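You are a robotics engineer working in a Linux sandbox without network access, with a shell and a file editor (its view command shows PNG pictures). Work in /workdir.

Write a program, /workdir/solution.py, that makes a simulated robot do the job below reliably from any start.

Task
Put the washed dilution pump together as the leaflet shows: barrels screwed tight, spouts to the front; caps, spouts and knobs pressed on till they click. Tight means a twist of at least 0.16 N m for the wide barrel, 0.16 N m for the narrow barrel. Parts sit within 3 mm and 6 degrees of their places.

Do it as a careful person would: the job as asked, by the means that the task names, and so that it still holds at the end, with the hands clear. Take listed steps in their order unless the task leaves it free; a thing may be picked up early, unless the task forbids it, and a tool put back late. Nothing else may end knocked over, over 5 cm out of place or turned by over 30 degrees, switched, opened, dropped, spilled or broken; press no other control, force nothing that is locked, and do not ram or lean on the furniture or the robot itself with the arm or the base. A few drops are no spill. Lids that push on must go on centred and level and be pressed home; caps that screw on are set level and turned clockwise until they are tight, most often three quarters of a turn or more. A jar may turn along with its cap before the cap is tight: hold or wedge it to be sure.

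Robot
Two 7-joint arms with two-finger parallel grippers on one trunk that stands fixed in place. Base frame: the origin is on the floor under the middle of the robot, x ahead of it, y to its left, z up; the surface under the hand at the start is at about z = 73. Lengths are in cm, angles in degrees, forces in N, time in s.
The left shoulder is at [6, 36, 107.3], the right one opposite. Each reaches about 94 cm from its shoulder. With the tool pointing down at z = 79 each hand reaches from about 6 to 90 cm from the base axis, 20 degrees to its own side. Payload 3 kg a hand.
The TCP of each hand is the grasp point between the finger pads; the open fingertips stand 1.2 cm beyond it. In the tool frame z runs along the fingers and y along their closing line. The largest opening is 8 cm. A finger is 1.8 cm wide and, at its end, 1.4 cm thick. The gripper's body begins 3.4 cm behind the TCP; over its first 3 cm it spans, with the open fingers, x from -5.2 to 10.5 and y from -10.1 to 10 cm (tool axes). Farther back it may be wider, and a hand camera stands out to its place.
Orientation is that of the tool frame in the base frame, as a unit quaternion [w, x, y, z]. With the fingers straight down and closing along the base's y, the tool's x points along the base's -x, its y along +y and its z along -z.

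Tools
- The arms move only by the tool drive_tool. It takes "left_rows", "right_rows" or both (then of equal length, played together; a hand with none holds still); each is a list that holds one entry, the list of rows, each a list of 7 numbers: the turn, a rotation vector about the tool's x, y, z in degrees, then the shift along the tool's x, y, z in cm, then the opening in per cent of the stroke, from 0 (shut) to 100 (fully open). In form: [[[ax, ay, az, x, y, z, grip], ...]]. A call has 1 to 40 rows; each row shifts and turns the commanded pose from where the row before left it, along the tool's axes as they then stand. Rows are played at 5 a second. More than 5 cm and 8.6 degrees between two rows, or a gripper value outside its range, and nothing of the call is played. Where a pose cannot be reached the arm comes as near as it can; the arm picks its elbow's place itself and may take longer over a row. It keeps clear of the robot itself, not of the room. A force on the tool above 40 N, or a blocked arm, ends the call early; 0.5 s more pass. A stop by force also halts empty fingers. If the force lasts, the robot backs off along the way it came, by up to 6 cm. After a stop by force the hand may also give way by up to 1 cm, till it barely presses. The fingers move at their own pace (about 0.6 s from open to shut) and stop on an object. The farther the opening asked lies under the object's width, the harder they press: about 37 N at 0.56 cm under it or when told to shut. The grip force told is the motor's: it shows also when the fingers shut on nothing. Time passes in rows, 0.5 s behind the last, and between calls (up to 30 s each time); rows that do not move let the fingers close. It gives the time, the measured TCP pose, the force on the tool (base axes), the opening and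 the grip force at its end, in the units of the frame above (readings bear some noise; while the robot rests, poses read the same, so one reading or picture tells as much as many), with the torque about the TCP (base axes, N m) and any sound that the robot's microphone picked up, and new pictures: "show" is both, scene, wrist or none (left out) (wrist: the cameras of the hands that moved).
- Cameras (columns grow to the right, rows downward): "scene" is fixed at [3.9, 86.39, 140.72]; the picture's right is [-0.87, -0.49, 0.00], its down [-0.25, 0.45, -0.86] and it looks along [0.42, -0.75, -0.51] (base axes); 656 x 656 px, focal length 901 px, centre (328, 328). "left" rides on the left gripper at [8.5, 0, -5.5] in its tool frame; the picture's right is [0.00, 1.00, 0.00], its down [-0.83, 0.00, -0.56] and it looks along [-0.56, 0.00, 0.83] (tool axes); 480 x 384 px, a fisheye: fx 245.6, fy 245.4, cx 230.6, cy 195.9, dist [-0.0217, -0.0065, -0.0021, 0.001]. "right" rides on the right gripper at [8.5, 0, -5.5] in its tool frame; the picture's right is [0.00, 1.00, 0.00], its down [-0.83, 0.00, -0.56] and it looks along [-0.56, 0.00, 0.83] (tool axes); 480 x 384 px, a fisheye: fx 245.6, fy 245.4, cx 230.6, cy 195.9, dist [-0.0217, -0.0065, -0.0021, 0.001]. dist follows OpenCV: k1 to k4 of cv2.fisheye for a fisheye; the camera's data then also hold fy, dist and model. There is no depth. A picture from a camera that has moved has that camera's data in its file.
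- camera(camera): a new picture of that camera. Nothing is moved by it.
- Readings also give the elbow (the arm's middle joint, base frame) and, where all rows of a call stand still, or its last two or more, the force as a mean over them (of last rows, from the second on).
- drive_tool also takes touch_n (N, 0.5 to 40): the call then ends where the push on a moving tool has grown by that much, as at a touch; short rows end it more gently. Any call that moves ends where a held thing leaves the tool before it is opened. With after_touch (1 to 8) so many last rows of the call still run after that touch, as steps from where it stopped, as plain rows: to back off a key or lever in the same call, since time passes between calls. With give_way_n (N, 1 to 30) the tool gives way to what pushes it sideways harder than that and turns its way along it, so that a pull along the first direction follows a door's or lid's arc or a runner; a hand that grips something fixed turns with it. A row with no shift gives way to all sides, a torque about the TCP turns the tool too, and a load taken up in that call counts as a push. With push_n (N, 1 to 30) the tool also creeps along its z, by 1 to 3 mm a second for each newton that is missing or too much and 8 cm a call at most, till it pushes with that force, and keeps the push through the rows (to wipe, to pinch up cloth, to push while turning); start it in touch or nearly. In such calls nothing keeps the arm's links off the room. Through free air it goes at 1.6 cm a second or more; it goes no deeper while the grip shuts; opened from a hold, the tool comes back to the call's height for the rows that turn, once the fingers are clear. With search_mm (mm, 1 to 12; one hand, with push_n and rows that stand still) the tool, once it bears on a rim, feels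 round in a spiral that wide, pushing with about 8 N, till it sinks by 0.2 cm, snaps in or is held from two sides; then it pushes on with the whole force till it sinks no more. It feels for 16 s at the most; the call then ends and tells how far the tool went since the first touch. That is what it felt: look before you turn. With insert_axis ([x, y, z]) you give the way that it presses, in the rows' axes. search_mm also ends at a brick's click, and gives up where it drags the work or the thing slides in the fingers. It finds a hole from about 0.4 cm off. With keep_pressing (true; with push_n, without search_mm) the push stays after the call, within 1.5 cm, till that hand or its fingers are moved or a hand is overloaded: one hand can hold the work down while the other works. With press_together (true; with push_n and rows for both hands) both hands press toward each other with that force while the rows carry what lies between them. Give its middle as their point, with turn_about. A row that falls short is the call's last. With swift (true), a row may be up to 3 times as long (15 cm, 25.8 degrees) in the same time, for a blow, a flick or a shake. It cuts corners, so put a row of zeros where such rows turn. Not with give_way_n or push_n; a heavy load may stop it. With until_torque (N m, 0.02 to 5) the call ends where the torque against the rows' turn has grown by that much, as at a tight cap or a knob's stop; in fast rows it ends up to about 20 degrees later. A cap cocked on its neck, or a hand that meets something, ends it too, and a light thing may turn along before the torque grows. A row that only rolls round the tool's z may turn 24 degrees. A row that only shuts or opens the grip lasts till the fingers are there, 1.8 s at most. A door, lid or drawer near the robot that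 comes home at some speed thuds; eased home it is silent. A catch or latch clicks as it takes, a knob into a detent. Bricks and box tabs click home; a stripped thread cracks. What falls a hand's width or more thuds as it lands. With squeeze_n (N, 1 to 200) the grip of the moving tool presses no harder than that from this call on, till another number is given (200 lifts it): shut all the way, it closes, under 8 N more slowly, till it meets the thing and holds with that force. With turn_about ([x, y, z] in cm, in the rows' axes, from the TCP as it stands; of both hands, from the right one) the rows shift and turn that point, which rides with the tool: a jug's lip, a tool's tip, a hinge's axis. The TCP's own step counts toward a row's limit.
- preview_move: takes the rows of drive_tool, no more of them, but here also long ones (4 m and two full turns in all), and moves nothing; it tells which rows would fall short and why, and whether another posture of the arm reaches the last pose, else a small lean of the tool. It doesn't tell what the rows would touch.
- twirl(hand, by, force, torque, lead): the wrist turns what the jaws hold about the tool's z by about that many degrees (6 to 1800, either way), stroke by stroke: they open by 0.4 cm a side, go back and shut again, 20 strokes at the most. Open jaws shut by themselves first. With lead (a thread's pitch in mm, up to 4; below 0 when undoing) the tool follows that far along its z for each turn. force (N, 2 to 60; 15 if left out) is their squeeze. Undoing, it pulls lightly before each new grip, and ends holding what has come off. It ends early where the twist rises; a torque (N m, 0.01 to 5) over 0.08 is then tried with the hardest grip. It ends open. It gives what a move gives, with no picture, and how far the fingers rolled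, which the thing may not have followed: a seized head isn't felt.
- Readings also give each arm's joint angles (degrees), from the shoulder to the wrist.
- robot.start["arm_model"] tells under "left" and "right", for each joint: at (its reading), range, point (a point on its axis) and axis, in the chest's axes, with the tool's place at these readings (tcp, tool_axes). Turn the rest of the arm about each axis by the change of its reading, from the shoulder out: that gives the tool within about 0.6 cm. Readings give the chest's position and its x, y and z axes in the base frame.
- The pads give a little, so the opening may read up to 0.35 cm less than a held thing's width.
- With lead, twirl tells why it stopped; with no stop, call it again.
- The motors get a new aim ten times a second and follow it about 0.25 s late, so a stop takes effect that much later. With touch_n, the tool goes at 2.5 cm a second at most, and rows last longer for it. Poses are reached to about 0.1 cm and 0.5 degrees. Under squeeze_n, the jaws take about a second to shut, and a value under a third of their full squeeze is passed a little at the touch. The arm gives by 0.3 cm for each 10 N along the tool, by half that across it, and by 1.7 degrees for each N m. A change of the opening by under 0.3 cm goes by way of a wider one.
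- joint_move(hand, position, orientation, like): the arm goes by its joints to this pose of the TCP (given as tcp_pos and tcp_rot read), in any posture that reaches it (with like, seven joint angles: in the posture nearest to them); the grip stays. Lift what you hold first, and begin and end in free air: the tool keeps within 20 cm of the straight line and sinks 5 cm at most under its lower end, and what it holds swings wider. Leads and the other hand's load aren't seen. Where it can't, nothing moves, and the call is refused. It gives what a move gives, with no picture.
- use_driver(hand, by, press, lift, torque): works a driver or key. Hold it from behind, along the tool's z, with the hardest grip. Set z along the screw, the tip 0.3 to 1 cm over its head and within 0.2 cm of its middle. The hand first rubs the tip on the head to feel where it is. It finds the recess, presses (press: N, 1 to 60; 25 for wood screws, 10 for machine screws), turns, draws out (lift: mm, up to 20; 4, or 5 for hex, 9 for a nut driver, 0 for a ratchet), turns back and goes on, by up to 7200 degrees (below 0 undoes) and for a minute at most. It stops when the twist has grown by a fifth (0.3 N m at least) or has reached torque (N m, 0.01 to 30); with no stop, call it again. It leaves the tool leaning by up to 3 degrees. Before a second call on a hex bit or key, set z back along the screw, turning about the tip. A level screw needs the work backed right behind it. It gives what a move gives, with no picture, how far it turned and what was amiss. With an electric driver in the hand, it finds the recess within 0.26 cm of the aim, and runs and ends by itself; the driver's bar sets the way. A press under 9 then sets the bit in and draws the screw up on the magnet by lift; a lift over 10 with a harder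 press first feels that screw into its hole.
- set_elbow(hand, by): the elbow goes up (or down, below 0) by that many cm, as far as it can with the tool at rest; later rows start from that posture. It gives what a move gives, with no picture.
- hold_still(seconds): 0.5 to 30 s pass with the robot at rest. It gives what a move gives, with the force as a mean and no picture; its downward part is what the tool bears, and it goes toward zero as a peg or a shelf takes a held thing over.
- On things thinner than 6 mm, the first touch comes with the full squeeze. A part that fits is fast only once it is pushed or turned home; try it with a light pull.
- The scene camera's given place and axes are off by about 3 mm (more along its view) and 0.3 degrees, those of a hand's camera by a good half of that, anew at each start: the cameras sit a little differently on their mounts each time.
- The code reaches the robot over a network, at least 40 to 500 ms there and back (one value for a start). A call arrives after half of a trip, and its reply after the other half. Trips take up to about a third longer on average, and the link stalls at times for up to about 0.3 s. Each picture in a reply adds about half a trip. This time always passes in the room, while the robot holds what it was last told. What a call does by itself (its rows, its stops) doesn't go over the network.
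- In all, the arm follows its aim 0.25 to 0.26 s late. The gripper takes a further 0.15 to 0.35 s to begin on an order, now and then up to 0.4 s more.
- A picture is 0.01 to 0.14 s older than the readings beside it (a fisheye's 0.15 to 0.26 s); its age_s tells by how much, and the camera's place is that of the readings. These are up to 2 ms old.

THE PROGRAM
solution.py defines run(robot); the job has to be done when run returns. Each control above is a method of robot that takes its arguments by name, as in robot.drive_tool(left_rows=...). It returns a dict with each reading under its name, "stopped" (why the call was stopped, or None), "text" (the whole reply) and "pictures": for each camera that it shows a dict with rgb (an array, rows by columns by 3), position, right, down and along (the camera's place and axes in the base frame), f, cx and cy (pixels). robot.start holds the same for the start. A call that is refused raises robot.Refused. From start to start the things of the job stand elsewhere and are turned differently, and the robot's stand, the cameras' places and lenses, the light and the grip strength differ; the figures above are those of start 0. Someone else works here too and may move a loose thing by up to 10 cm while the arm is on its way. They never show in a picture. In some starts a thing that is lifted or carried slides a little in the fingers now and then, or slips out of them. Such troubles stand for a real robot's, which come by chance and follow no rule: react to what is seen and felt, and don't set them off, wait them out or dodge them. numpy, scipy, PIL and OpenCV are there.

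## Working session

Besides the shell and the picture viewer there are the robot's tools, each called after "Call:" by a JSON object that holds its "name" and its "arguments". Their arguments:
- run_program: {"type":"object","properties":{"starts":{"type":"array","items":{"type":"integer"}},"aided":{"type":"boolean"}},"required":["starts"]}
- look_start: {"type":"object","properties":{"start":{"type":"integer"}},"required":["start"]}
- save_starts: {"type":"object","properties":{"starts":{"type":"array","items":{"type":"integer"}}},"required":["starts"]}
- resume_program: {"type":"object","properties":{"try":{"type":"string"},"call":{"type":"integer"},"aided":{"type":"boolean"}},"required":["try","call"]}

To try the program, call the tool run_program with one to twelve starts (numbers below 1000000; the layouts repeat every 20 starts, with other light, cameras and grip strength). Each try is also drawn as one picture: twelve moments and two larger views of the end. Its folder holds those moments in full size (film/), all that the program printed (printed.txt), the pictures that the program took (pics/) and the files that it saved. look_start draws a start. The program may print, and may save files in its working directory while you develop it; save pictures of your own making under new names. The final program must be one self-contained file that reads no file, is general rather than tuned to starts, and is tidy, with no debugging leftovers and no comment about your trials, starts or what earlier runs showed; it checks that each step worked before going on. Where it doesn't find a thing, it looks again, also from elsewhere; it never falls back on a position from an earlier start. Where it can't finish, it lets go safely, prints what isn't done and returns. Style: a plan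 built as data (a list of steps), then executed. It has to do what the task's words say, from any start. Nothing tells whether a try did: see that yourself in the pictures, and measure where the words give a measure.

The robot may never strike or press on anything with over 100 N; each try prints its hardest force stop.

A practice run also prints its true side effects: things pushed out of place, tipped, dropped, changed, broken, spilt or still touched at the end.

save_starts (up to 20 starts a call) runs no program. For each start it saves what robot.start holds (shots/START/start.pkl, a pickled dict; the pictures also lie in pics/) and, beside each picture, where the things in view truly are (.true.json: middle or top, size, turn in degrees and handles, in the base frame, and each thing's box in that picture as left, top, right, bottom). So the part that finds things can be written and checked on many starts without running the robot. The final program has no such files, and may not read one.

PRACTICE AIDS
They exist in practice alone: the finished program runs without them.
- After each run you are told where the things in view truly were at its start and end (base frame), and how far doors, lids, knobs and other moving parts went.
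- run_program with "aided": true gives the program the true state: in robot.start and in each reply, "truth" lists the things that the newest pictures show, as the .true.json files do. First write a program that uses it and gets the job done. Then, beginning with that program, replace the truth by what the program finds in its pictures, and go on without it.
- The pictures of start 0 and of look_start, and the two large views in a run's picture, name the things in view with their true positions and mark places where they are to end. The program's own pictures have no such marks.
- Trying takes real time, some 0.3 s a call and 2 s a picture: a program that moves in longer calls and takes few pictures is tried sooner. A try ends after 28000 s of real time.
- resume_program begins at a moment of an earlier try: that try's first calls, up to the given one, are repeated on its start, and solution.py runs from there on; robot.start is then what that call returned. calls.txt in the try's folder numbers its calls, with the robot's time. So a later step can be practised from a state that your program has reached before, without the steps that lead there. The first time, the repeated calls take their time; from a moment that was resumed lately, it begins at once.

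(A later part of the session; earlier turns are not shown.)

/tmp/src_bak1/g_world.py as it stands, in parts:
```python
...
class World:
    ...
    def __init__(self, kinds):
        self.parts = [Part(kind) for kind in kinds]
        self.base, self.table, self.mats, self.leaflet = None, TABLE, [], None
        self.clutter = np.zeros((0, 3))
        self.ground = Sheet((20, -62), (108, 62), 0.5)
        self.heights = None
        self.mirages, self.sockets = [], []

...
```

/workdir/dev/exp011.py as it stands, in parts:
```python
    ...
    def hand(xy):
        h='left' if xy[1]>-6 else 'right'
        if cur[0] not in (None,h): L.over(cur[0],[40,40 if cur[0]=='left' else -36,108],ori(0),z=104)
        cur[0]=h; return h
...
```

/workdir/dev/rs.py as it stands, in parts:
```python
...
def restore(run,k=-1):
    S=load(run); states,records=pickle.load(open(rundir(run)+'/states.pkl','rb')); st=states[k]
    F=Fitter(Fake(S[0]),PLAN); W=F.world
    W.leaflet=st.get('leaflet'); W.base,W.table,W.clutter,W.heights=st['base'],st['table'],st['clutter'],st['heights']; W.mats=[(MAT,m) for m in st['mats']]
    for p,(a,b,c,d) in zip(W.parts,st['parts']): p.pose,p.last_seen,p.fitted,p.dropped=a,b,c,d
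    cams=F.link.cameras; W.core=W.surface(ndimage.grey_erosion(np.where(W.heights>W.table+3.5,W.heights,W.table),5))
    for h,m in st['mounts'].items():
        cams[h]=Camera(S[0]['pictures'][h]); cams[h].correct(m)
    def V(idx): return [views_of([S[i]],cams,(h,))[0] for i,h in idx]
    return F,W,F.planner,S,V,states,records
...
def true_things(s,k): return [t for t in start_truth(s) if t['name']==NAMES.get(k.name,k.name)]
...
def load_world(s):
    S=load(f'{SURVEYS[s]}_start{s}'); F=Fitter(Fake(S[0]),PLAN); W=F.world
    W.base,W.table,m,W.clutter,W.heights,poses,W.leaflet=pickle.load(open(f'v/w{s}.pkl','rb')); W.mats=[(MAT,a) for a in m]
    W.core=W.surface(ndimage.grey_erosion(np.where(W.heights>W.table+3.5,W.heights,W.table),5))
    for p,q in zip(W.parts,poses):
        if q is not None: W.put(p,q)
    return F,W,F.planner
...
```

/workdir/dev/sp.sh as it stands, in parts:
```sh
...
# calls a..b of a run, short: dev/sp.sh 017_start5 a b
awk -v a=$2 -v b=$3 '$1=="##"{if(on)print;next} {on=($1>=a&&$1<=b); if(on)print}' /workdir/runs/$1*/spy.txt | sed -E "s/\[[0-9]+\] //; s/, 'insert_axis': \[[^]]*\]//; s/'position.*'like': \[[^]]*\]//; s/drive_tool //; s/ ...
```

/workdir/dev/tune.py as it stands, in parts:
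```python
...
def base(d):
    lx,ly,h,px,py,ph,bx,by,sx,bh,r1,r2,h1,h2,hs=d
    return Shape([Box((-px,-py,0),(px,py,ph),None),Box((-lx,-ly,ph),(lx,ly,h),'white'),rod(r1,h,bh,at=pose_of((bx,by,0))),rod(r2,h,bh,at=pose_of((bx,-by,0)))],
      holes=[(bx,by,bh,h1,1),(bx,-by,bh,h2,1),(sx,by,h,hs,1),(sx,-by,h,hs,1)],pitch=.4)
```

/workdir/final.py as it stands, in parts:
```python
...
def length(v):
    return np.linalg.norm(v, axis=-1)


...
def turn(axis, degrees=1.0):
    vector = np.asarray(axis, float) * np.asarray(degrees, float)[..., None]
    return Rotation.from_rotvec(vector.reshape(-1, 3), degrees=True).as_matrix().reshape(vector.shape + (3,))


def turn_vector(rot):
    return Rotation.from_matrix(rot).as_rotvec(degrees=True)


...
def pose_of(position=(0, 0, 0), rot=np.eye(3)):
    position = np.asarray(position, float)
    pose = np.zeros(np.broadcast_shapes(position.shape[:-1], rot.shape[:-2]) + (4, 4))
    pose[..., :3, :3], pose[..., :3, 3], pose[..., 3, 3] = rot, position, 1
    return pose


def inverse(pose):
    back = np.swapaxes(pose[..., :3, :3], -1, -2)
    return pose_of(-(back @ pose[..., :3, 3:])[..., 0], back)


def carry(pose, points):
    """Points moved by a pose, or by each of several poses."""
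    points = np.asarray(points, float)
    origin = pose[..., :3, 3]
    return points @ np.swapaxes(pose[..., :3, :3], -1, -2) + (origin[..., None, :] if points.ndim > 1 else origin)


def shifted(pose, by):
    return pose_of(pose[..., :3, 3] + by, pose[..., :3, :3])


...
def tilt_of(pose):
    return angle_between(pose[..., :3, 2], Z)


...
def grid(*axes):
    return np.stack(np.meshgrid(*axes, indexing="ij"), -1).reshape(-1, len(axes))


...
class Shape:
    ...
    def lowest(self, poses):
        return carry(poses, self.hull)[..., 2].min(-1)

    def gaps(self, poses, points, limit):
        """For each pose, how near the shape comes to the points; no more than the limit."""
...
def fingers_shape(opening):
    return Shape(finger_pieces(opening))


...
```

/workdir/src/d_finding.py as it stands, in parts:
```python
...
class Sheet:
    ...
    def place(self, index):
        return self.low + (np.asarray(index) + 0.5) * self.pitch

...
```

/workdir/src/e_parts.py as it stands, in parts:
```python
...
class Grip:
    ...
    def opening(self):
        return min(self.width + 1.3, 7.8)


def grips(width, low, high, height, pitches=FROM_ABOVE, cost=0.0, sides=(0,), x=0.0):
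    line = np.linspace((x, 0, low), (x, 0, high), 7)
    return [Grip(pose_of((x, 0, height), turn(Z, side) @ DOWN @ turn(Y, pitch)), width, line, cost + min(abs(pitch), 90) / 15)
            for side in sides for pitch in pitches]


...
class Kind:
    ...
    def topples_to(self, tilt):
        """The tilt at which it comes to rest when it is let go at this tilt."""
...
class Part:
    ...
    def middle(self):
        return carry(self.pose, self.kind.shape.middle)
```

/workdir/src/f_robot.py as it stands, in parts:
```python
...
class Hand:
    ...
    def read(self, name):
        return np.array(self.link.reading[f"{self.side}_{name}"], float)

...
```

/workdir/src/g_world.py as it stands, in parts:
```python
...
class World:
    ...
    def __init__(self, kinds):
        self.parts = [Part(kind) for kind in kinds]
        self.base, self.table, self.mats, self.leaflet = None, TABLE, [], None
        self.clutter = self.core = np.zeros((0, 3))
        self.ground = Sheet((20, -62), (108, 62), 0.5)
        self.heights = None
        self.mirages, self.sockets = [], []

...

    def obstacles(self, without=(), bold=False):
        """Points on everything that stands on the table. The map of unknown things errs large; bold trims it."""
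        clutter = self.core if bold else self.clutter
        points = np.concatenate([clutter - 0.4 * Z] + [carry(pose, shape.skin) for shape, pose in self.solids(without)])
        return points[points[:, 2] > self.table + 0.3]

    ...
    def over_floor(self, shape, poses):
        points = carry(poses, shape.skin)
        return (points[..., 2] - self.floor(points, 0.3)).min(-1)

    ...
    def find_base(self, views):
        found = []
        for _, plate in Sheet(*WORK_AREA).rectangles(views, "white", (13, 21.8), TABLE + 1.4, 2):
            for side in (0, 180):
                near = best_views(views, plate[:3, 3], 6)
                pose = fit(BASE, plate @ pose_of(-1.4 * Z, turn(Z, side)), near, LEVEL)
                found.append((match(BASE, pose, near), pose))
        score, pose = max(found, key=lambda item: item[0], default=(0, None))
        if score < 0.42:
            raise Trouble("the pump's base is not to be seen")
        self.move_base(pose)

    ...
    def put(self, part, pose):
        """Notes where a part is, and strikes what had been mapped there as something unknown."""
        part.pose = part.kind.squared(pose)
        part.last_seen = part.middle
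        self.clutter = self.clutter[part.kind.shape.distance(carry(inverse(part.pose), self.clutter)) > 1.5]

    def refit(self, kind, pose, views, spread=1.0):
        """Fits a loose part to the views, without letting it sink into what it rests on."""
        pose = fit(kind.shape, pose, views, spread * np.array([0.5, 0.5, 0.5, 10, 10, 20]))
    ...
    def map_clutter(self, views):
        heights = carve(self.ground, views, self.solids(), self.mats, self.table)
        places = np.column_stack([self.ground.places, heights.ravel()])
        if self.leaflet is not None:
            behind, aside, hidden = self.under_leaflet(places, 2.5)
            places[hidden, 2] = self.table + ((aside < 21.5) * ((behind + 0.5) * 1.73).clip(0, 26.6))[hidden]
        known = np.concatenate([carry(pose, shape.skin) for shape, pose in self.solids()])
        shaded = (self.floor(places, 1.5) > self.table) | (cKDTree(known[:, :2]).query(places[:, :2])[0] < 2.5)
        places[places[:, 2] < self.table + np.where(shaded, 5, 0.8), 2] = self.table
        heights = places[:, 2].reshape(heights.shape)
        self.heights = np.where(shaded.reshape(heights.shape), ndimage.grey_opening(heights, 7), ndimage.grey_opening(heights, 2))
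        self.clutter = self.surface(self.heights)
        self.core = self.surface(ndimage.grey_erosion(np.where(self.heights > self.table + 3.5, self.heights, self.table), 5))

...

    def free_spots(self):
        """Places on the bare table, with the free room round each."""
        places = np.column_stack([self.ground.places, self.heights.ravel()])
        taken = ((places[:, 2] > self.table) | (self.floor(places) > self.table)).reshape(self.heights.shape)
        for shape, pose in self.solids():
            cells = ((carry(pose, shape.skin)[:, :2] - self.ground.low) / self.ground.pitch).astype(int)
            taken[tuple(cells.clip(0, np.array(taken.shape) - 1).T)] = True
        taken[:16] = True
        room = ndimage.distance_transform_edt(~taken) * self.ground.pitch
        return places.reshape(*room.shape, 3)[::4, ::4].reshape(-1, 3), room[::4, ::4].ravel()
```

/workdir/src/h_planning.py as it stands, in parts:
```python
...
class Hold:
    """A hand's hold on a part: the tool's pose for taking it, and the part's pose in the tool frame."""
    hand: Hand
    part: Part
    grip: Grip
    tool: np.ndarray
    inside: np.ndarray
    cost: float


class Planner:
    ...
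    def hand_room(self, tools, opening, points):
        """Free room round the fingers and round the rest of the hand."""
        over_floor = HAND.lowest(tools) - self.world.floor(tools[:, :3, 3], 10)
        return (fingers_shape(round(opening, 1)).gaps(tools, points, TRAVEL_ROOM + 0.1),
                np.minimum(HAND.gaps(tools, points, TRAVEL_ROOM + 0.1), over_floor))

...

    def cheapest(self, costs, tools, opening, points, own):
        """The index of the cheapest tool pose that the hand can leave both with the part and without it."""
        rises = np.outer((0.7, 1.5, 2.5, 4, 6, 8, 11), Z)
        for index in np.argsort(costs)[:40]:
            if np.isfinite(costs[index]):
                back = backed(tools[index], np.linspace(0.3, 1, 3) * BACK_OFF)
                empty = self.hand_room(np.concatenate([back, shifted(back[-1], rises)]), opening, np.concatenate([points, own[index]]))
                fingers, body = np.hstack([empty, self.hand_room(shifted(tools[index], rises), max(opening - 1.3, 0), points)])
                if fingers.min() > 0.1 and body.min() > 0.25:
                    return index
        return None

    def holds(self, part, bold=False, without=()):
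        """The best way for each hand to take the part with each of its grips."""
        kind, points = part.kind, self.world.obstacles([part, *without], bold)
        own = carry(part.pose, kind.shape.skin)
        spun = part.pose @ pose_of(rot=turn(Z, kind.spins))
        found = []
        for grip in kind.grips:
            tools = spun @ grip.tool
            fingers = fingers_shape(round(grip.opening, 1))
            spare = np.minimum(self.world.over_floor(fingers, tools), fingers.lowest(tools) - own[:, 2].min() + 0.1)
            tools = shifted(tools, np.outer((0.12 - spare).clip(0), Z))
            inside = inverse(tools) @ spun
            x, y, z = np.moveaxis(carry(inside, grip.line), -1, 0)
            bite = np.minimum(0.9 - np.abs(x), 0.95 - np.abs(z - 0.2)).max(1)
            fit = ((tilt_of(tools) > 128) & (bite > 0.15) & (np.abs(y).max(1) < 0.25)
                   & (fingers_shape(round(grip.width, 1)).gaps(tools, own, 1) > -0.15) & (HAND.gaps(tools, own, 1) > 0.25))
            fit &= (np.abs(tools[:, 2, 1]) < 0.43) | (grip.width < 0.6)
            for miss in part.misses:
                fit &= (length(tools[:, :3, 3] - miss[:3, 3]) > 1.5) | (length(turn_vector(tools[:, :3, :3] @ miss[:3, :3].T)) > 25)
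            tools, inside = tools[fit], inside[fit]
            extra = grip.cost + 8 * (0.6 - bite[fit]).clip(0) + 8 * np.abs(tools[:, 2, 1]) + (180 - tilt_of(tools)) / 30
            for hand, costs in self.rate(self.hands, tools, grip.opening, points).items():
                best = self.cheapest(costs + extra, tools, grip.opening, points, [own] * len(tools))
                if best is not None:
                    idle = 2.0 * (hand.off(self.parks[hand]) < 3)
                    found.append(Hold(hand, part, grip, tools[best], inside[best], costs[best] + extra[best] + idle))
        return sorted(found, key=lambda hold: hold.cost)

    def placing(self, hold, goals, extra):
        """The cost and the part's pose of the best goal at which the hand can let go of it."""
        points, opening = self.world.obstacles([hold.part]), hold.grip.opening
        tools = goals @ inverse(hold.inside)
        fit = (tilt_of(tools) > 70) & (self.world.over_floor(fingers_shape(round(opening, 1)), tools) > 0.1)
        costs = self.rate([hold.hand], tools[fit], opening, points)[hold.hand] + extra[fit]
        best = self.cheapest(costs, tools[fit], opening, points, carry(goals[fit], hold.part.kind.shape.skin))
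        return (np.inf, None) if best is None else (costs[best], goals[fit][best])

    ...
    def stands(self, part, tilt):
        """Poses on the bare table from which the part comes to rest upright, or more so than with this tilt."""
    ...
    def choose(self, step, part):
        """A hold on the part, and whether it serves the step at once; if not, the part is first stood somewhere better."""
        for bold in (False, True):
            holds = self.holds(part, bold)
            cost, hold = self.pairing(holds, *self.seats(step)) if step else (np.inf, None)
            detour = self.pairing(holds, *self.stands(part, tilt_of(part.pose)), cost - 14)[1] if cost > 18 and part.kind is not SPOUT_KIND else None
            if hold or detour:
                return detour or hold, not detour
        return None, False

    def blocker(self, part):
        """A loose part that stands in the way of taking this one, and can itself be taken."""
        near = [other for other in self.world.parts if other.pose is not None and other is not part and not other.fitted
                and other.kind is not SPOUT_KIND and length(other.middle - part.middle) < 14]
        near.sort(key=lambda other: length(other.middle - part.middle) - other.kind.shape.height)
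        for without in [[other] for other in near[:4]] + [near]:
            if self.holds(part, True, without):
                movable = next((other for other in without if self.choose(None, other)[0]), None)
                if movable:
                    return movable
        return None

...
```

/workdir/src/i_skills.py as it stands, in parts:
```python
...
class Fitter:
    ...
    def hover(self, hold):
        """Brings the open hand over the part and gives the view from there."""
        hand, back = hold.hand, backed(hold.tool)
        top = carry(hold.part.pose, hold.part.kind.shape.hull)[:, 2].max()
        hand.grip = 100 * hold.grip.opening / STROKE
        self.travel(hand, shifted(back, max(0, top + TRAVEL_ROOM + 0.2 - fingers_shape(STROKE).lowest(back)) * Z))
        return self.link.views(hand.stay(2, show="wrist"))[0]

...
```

View /workdir/v/a.png

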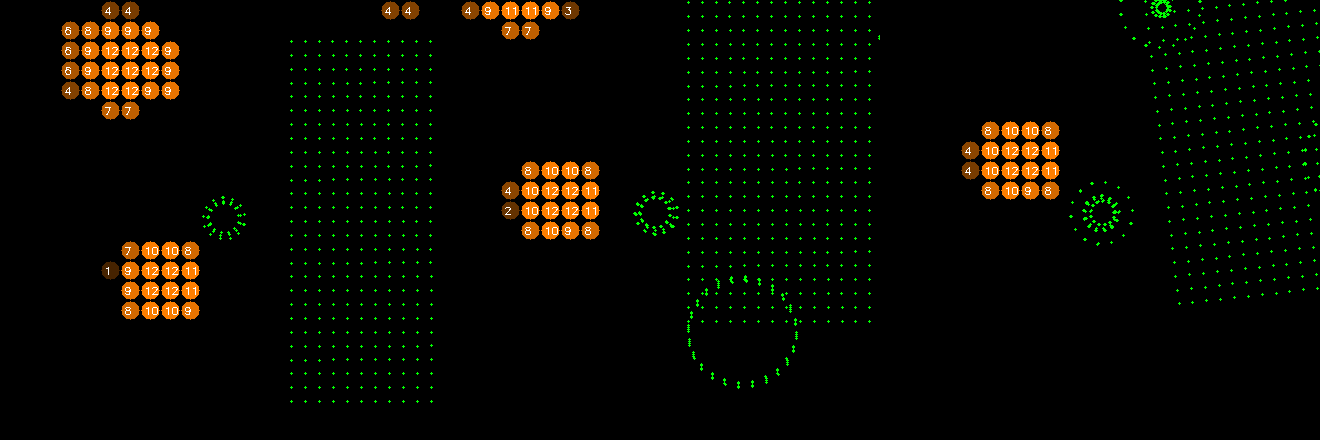

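```bash
cd /workdir && cat >> dev/rs.py <<'P'
def true_world(s,upto=0):
    F,W,P=load_world(s)
    for p in W.parts:
        T=true_things(s,p.kind); T=min(T,key=lambda t:length(t['centre']-p.middle))
        if length(T['centre']-p.middle)>1.5 or abs(T['tilt']-tilt_of(p.pose))>12 and not p.kind.is_ball or p.kind.is_ball:
            R=turn(Z,T['yaw'])@turn(Y,T['tilt'])
            if p.kind is BAR_KIND: R=turn(Z,T['yaw'])
            W.put(p,pose_of(np.array(T['centre'])-R@p.kind.shape.middle,R))
    for step,p in list(zip(PLAN,W.parts))[:upto]: p.pose,p.fitted=W.base@step.home,True
    return F,W,P
def why(P,part,bold=False):
    """counts of tool poses left after each check"""
    rate,cheap=P.rate,P.cheapest; log=[]
    def r(hands,tools,o,pts):
        c=rate(hands,tools,o,pts); f,b=P.hand_room(tools,o,pts) if len(tools) else (np.zeros(0),)*2
        log.append([len(tools),int((f>.12).sum()),int(((f>.12)&(b>.375)).sum())]+[int(np.isfinite(v).sum()) for v in c.values()]); return c
    P.rate=r; H=P.holds(part,bold); P.rate=rate
    for g,l in zip(part.kind.grips,log):
        if l[0]: print(f'w{g.width} p{np.round(turn_vector(DOWN.T@g.tool[:3,:3]))} x{g.tool[0,3]}',l,[(h.hand.side,round(h.cost,1)) for h in H if h.grip is g])
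    return H
P
cat > t2.py <<'P'
from dev.rs import *
for s,c in ((0,(55,42)),(10,(51,40))):
    F,W,P=true_world(s,13); p=min(W.parts,key=lambda p:length(p.middle[:2]-c)); H=why(P,p)
    G=P.stands(p,tilt_of(p.pose)); print(len(G[0]),np.unique(np.round(tilt_of(G[0]))),[round(P.placing(h,*G)[0],1) for h in H])
print([(t,KNOB_KIND.topples_to(t)) for t in range(0,181,10)])
P
OMP_NUM_THREADS=1 python3 t2.py | sed 's/np.float64//g'
```

```text
w2.1 p[  0. 135.   0.] x0.0 [19, 7, 0, 0, 0] []
w2.1 p[  -0. -135.   -0.] x0.0 [19, 7, 0, 0, 0] []
w2.1 p[  0. 150.   0.] x0.0 [20, 10, 0, 0, 0] []
w2.1 p[  -0. -150.   -0.] x0.0 [20, 10, 0, 0, 0] []
w2.1 p[  0. 165.   0.] x0.0 [18, 8, 0, 0, 0] []
w2.1 p[  -0. -165.   -0.] x0.0 [18, 8, 0, 0, 0] []
w2.1 p[  0. 180.   0.] x0.0 [14, 8, 0, 0, 0] []
2088 [  0.   8.  16.  24.  32.  40.  48.  56.  64.  72.  80.  88.  96. 104. 112.] []
504 [ 0.  8. 16. 24.] []
[(0, 0), (10, np.int64(0)), (20, np.int64(0)), (30, np.int64(0)), (40, np.int64(74)), (50, np.int64(74)), (60, np.int64(74)), (70, np.int64(74)), (80, np.int64(74)), (90, 90), (100, np.int64(90)), (110, np.int64(90)), (120, np.int64(90)), (130, np.int64(180)), (140, np.int64(180)), (150, np.int64(180)), (160, np.int64(180)), (170, np.int64(180)), (180, 180)]
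```

```bash
cd /workdir && cat > t2.py <<'P'
from dev.rs import *
for s,c in ((0,(55,42)),(10,(51,40))):
    F,W,P=true_world(s,13); p=min(W.parts,key=lambda p:length(p.middle[:2]-c)); print(p.pose); H=why(P,p,True)
    G=P.stands(p,tilt_of(p.pose)); print([round(P.placing(h,*G)[0],1) for h in H]); print(W.core[length(W.core[:,:2]-(52,45))<4]-(52,45,73))
    print([t for t in start_truth(s) if 'blue' in t['name'] and 'spray' in t['name'] or 'knob' in t['name']])
P
OMP_NUM_THREADS=1 python3 t2.py | sed 's/np.float64//g' | tr -d '\n' | sed 's/w2/\nw2/g; s/  */ /g' | cut -c1-1200
```

```text
[[ 0.19 -0.98 -0. 55.2 ] [-0.98 -0.19 0. 41.89] [-0. 0. -1. 74.85] [ 0. 0. 0. 1. ]]
w2.1 p[ 0. 135. 0.] x0.0 [19, 13, 0, 0, 0] []
w2.1 p[ -0. -135. -0.] x0.0 [19, 13, 0, 0, 0] []
w2.1 p[ 0. 150. 0.] x0.0 [20, 14, 0, 0, 0] []
w2.1 p[ -0. -150. -0.] x0.0 [20, 14, 3, 3, 0] [('left', (9.1))]
w2.1 p[ 0. 165. 0.] x0.0 [18, 12, 1, 1, 0] [('left', (11.4))]
w2.1 p[ -0. -165. -0.] x0.0 [18, 12, 2, 2, 0] [('left', (9.4))]
w2.1 p[ 0. 180. 0.] x0.0 [14, 10, 0, 0, 0] [][inf, inf, inf][[-0.5 -0.5 9. ] [-0.5 -0.5 7.5] [-0.5 -0.5 6. ] [-0.5 -0.5 4.5] [-0.5 -0.5 3. ] [-0.5 -0.5 1.5] [-0.5 -0.5 0. ] [-0.5 0.5 8. ] [-0.5 0.5 6.5] [-0.5 0.5 5. ] [-0.5 0.5 3.5] [-0.5 0.5 2. ] [-0.5 0.5 0.5] [ 0.5 -0.5 8. ] [ 0.5 -0.5 6.5] [ 0.5 -0.5 5. ] [ 0.5 -0.5 3.5] [ 0.5 -0.5 2. ] [ 0.5 -0.5 0.5] [ 0.5 0.5 7. ] [ 0.5 0.5 5.5] [ 0.5 0.5 4. ] [ 0.5 0.5 2.5] [ 0.5 0.5 1. ]][{'name': 'red knob', 'centre': [55.2, 41.9, 73.9], 'size': [2.1, 2.1, 1.9], 'yaw': 101.0, 'tilt': 180, 'foot_top_z': [73.0, 74.9], 'box': [87, 567, 107, 576]}, {'name': 'red knob', 'centre': [69.0, -5.1, 74.7], 'size': [2.1, 2.1, 1.9], 'yaw': 109.0, 'tilt': 0, 'foot_top_z': [73.8, 75.7], 'box': [236, 317, 251, 334]}][[-0.12 0.14 -0.98 52.23] [-0.02 -0.99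 -0.14 40.33] [-0.99 0. 0.12 73.87] [ 0. 0. 0. 1. ]][][[-0.5 -0.5 8.02] [-0.5 -0.5 6.52] [-0.5 -0.5 5.02] [-0.5 -0.5 3.52] [-0.5 -0.5 2.02] [-0.5 -0.5 0.52] [-0.5 0.5 8.02] [-0.5 0.5 6.52] [-0.5 0.5 5.02] [-0.5 0.5 3.52] [-0.5 0.5 2.02] [-0.5 0.5 0.52] [ 0.5 -0.5 8.02] [ 0.5 -0.5 6.52] [ 0.5 -0.5 5.02] [ 0.5 -0.5 3.52] [ 0.5 -0.5 2.02] [ 0.5 -0.5 0.52] [ 0.5 0.5 8.02] [ 0.5 0.5 6.52] [ 0.5 0.5 5.02] [ 0.5 
```

```bash
cd /workdir && python3 - <<'P'
def sub(f,a,b):
    s=open(f).read(); assert s.count(a)>=1,(f,a); open(f,'w').write(s.replace(a,b,1))
f='src/g_world.py'
s=open(f).read()
a=s.index("        self.clutter = self.surface(self.heights)"); b=s.index("    def free_spots")
s=s[:a]+'''        self.clutter = self.surface(cv2.dilate(self.heights, np.ones((2, 2), np.uint8), anchor=(0, 0))[::2, ::2], 2)

    def surface(self, tops, step=1):
        """Points on the tops and flanks of a height map, whose cells span so many cells of the ground's raster."""
        feet = cv2.erode(tops, np.ones((3, 3), np.uint8))
        return np.array([(*self.ground.place(step * (cell + 0.5) - 0.5), z) for cell in np.argwhere(tops > self.table + 0.5)
                         for z in np.arange(tops[tuple(cell)], feet[tuple(cell)] - 0.1, -1.5)]).reshape(-1, 3)

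'''+s[b:]
s=s.replace("self.clutter = self.core = np.zeros","self.clutter = np.zeros")
s=s.replace('''    def obstacles(self, without=(), bold=False):''','''    def obstacles(self, without=(), bold=0):''')
s=s.replace('''        clutter = self.core if bold else self.clutter
''','''        clutter = self.clutter
        if bold:
            clutter = self.surface(ndimage.grey_erosion(np.where(self.heights > self.table + 3.5, self.heights, self.table), bold))
''')
open(f,'w').write(s)
s=open('dev/rs.py').read()
s=s.replace("    W.core=W.surface(ndimage.grey_erosion(np.where(W.heights>W.table+3.5,W.heights,W.table),5))\n","").replace("; W.core=W.surface(ndimage.grey_erosion(np.where(W.heights>W.table+3.5,W.heights,W.table),5))","")
open('dev/rs.py','w').write(s)
f='src/h_planning.py'
sub(f,"def holds(self, part, bold=False, without=()):","def holds(self, part, bold=0, without=()):")
sub(f,'''        found = []
        for grip in kind.grips:
            tools = spun @ grip.tool
''','''        slide, lean = grid((0, 0.45, -0.45), (0, 5, -5)).T if bold else np.zeros((2, 1))
        nudges = np.tile(pose_of(np.outer(slide, X), turn(Y, lean)), (len(spun), 1, 1))
        spun, found = np.repeat(spun, len(slide), 0), []
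        for grip in kind.grips:
            tools = spun @ grip.tool @ nudges
''')
sub(f,"for bold in (False, True):","for bold in (0, 1, 3):")
sub(f,"self.holds(part, True, without)","self.holds(part, 1, without)")
P
cat > t2.py <<'P'
from dev.rs import *
for s,c in ((0,(55,42)),(10,(51,40)),(1,(54,43))):
    F,W,P=true_world(s,13); p=min(W.parts,key=lambda p:length(p.middle[:2]-c))
    for b in (1,2,3):
        t=time.time(); H=P.holds(p,b); G=P.stands(p,tilt_of(p.pose)); print(s,b,[(round(h.cost,1),round(180-tilt_of(h.tool)),round(P.placing(h,*G)[0],1)) for h in H],round(time.time()-t,1))
    k=(np.array((52,45))-W.ground.low)*2; k=k.astype(int); print((W.heights[k[0]-5:k[0]+5,k[1]-5:k[1]+5]-W.table).round().astype(int)) if s==0 else 0
P
OMP_NUM_THREADS=1 python3 t2.py | sed 's/np.float64//g'
```

```text
0 1 [((13.9), 15, inf)] 4.4
0 2 [((12.6), 15, inf), ((14.4), 25, inf), ((16.6), 20, (31.0))] 5.9
0 3 [((11.1), 20, inf), ((11.7), 25, inf), ((14.4), 40, inf), ((15.0), 15, inf)] 5.7
[[ 0  0  0  0  0  0  0  0  0  0]
 [ 0  0  0  6  8  8  7  6  0  0]
 [ 0  0  9 10 10 10  9  8  1  0]
 [ 0 11 11 11 11 11 10  9  7  0]
 [ 0 11 11 12 12 12 11  9  7  0]
 [ 0 11 11 12 12 12 11  9  6  1]
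 [ 0  8 10 12 12 12 10  9  6  1]
 [ 0  6  8  9 10 10  9  7  2  0]
 [ 0  0  0  7  7  7  6  0  0  0]
 [ 0  0  0  0  0  0  0  0  0  0]]
10 1 [] 2.1
10 2 [] 1.5
10 3 [] 1.9
1 1 [] 2.5
1 2 [] 2.4
1 3 [] 2.0
```

```bash
cd /workdir && python3 - <<'P'
def sub(f,a,b):
    s=open(f).read(); assert s.count(a)>=1,(f,a); open(f,'w').write(s.replace(a,b,1))
f='src/h_planning.py'
s=open(f).read()
a=s.index("    def holds("); b=s.index("    def placing(")
s=s[:a]+'''    def holds(self, part, bold=0, without=()):
        """The best way for each hand to take the part with each of its grips.

        Bold also tries it off the pads' middle, and from wide open with the part near one finger, which sweeps it in."""
        kind, points = part.kind, self.world.obstacles([part, *without], bold)
        own = carry(part.pose, kind.shape.skin)
        slides = np.outer((0, 0.45, -0.45) if bold else (0,), X)
        spun = np.repeat(part.pose @ pose_of(rot=turn(Z, kind.spins)), len(slides), 0)
        nudges = np.tile(pose_of(slides), (len(kind.spins), 1, 1))
        sweeps = (0, 1, -1) if bold and kind.shape.height < 3 and kind.shape.reach < 3 else (0,)
        found = []
        for grip, sweep in itertools.product(kind.grips, sweeps):
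            gape = round(WIDEST if sweep else grip.opening, 1)
            aside = pose_of(sweep * (WIDEST - grip.opening) / 2 * Y)
            tools = spun @ grip.tool @ nudges
            spare = np.minimum(self.world.over_floor(fingers_shape(gape), tools @ aside),
                               fingers_shape(gape).lowest(tools @ aside) - own[:, 2].min() + 0.1)
            tools = shifted(tools, np.outer((0.12 - spare).clip(0), Z))
            inside = inverse(tools) @ spun
            x, y, z = np.moveaxis(carry(inside, grip.line), -1, 0)
            bite = np.minimum(0.9 - np.abs(x), 0.95 - np.abs(z - 0.2)).max(1)
            roll = np.abs(tools[:, 2, 1])
            fit = (tilt_of(tools) > 128) & (bite > 0.15) & (np.abs(y).max(1) < 0.25)
            fit &= roll < (0.15 if sweep else 0.43 if grip.width > 0.6 else 1)
            for miss in part.misses:
                fit &= (length(tools[:, :3, 3] - miss[:3, 3]) > 1.5) | (length(turn_vector(tools[:, :3, :3] @ miss[:3, :3].T)) > 25)
            if fit.any():
                fit[fit] = (fingers_shape(round(grip.width, 1)).gaps(tools[fit], own, 1) > -0.15) & (HAND.gaps(tools[fit], own, 1) > 0.25)
            extra = (grip.cost + 8 * (0.6 - bite).clip(0) + 8 * roll + (180 - tilt_of(tools)) / 30 + 3 * abs(sweep))[fit]
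            tools, inside = tools[fit] @ aside, inside[fit]
            for hand, costs in self.rate(self.hands, tools, gape, points).items():
                best = self.cheapest(costs + extra, tools, gape, points, [own] * len(tools), grip.width)
                if best is not None:
                    idle = 2.0 * (hand.off(self.parks[hand]) < 3)
                    found.append(Hold(hand, part, grip, tools[best], gape, inside[best], costs[best] + extra[best] + idle))
        return sorted(found, key=lambda hold: hold.cost)

'''+s[b:]
s=s.replace("def cheapest(self, costs, tools, opening, points, own):","def cheapest(self, costs, tools, opening, points, own, width):")
s=s.replace("max(opening - 1.3, 0), points)","width, points)")
s=s.replace("carry(goals[fit], hold.part.kind.shape.skin))","carry(goals[fit], hold.part.kind.shape.skin), hold.grip.width)")
s=s.replace('''    tool: np.ndarray
    inside''','''    tool: np.ndarray
    gape: float
    inside''').replace('''the tool's pose for taking it, and''','''the tool's pose and opening for taking it, and''')
s=s.replace("for bold in (0, 1, 3):","for bold in (0, 1, 2, 3):")
open(f,'w').write(s)
sub('src/e_parts.py',"min(self.width + 1.3, 7.8)","min(self.width + 1.3, WIDEST)")
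sub('src/e_parts.py',"ROUND = ","WIDEST = 7.8\nROUND = ")
sub('src/i_skills.py',"hand.grip = 100 * hold.grip.opening / STROKE","hand.grip = 100 * hold.gape / STROKE")
P
cat > t2.py <<'P'
from dev.rs import *
for s,c in ((0,(55,42)),(10,(51,40)),(1,(54,43))):
    F,W,P=true_world(s,13); p=min(W.parts,key=lambda p:length(p.middle[:2]-c)); print(p.middle,[t for t in start_truth(s) if 'knob' in t['name']][0])
    for b in (1,2,3):
        t=time.time(); H=P.holds(p,b); G=P.stands(p,tilt_of(p.pose)); print(s,b,[(round(h.cost,1),round(180-tilt_of(h.tool)),h.gape,round(P.placing(h,*G)[0],1)) for h in H[:6]],round(time.time()-t,1))
P
OMP_NUM_THREADS=1 python3 t2.py | sed 's/np.float64//g'
```

```text
[55.2 41.9 73.9] {'name': 'red knob', 'centre': [55.2, 41.9, 73.9], 'size': [2.1, 2.1, 1.9], 'yaw': 101.0, 'tilt': 180, 'foot_top_z': [73.0, 74.9], 'box': [87, 567, 107, 576]}
0 1 [((13.9), 15, 3.4, inf), ((14.0), 30, 7.8, inf), ((16.9), 15, 7.8, inf), ((17.9), 15, 7.8, inf)] 8.6
0 2 [((11.9), 30, 7.8, inf), ((12.6), 15, 3.4, inf), ((14.2), 15, 7.8, inf), ((14.8), 30, 3.4, inf), ((15.3), 15, 7.8, inf)] 8.3
0 3 [((11.4), 15, 3.4, inf), ((11.6), 30, 7.8, inf), ((13.0), 30, 3.4, inf), ((14.0), 15, 7.8, inf), ((15.0), 15, 3.4, inf), ((15.5), 15, 7.8, inf)] 5.8
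[51.3 40.2 74. ] {'name': 'red knob', 'centre': [51.3, 40.2, 74.0], 'size': [2.1, 2.1, 1.9], 'yaw': -172.0, 'tilt': 83, 'foot_top_z': [72.4, 75.6], 'box': [113, 549, 140, 576]}
10 1 [] 0.8
10 2 [] 0.5
10 3 [] 0.4
[53.6 42.6 73.9] {'name': 'red knob', 'centre': [53.6, 42.6, 73.9], 'size': [2.1, 2.1, 1.9], 'yaw': -156.0, 'tilt': 180, 'foot_top_z': [73.0, 74.9], 'box': [218, 573, 233, 588]}
1 1 [] 1.6
1 2 [((17.0), 30, 7.8, inf), ((17.9), 15, 7.8, inf)] 4.0
1 3 [((15.1), 30, 7.8, inf), ((17.4), 15, 7.8, inf), ((20.0), 15, 7.8, inf)] 4.0
```

```bash
cd /workdir && ls && wc -l src/* && cat dev/mk.sh dev/build.sh && ls runs | tail -20
```

```text
__pycache__
dev
final.py
mont.py
mount0.pkl
o1.txt
o2.txt
pics
runs
shots
solution.py
src
start0
t.py
t2.py
tr.py
ts.py
v
  101 src/a_geometry.py
  243 src/b_shapes.py
  207 src/c_vision.py
  201 src/d_finding.py
  144 src/e_parts.py
  192 src/f_robot.py
  218 src/g_world.py
  224 src/h_planning.py
  349 src/i_skills.py
   60 src/j_plan.py
 1939 total
#!/bin/bash
# development version of solution.py; $1 = extra arguments of dev_run
cat > /workdir/solution.py <<EOT
import os; os.environ['OMP_NUM_THREADS']=os.environ['OPENBLAS_NUM_THREADS']='1'
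def run(robot):
    G={'__name__':'__main__'}
    exec(open('/workdir/dev/lib.py').read(),G); exec(compile(open('/workdir/dev/hooks.py').read(),'hooks','exec'),G)
    G['cv2'].setNumThreads(1); G['dev_run'](robot,$1)
EOT
rm -f /workdir/STOP
#!/bin/bash
# the self-contained program
cd /workdir; python3 - <<'P'
import glob
parts=[open(f).read().strip('\n') for f in sorted(glob.glob('src/[a-y]_*.py'))]
open('final.py','w').write('\n\n\n'.join(parts)+'\n')
P
python3 -c "import runpy; runpy.run_path('final.py')" && wc final.py
014_start6
014_start7
015_start13
015_start15
015_start16
015_start17
015_start18
015_start19
016_start0
016_start2
016_start5
016_start9
017_start0
017_start12
017_start14
017_start5
017_start6
017_start7
017_start8
017_start9
```

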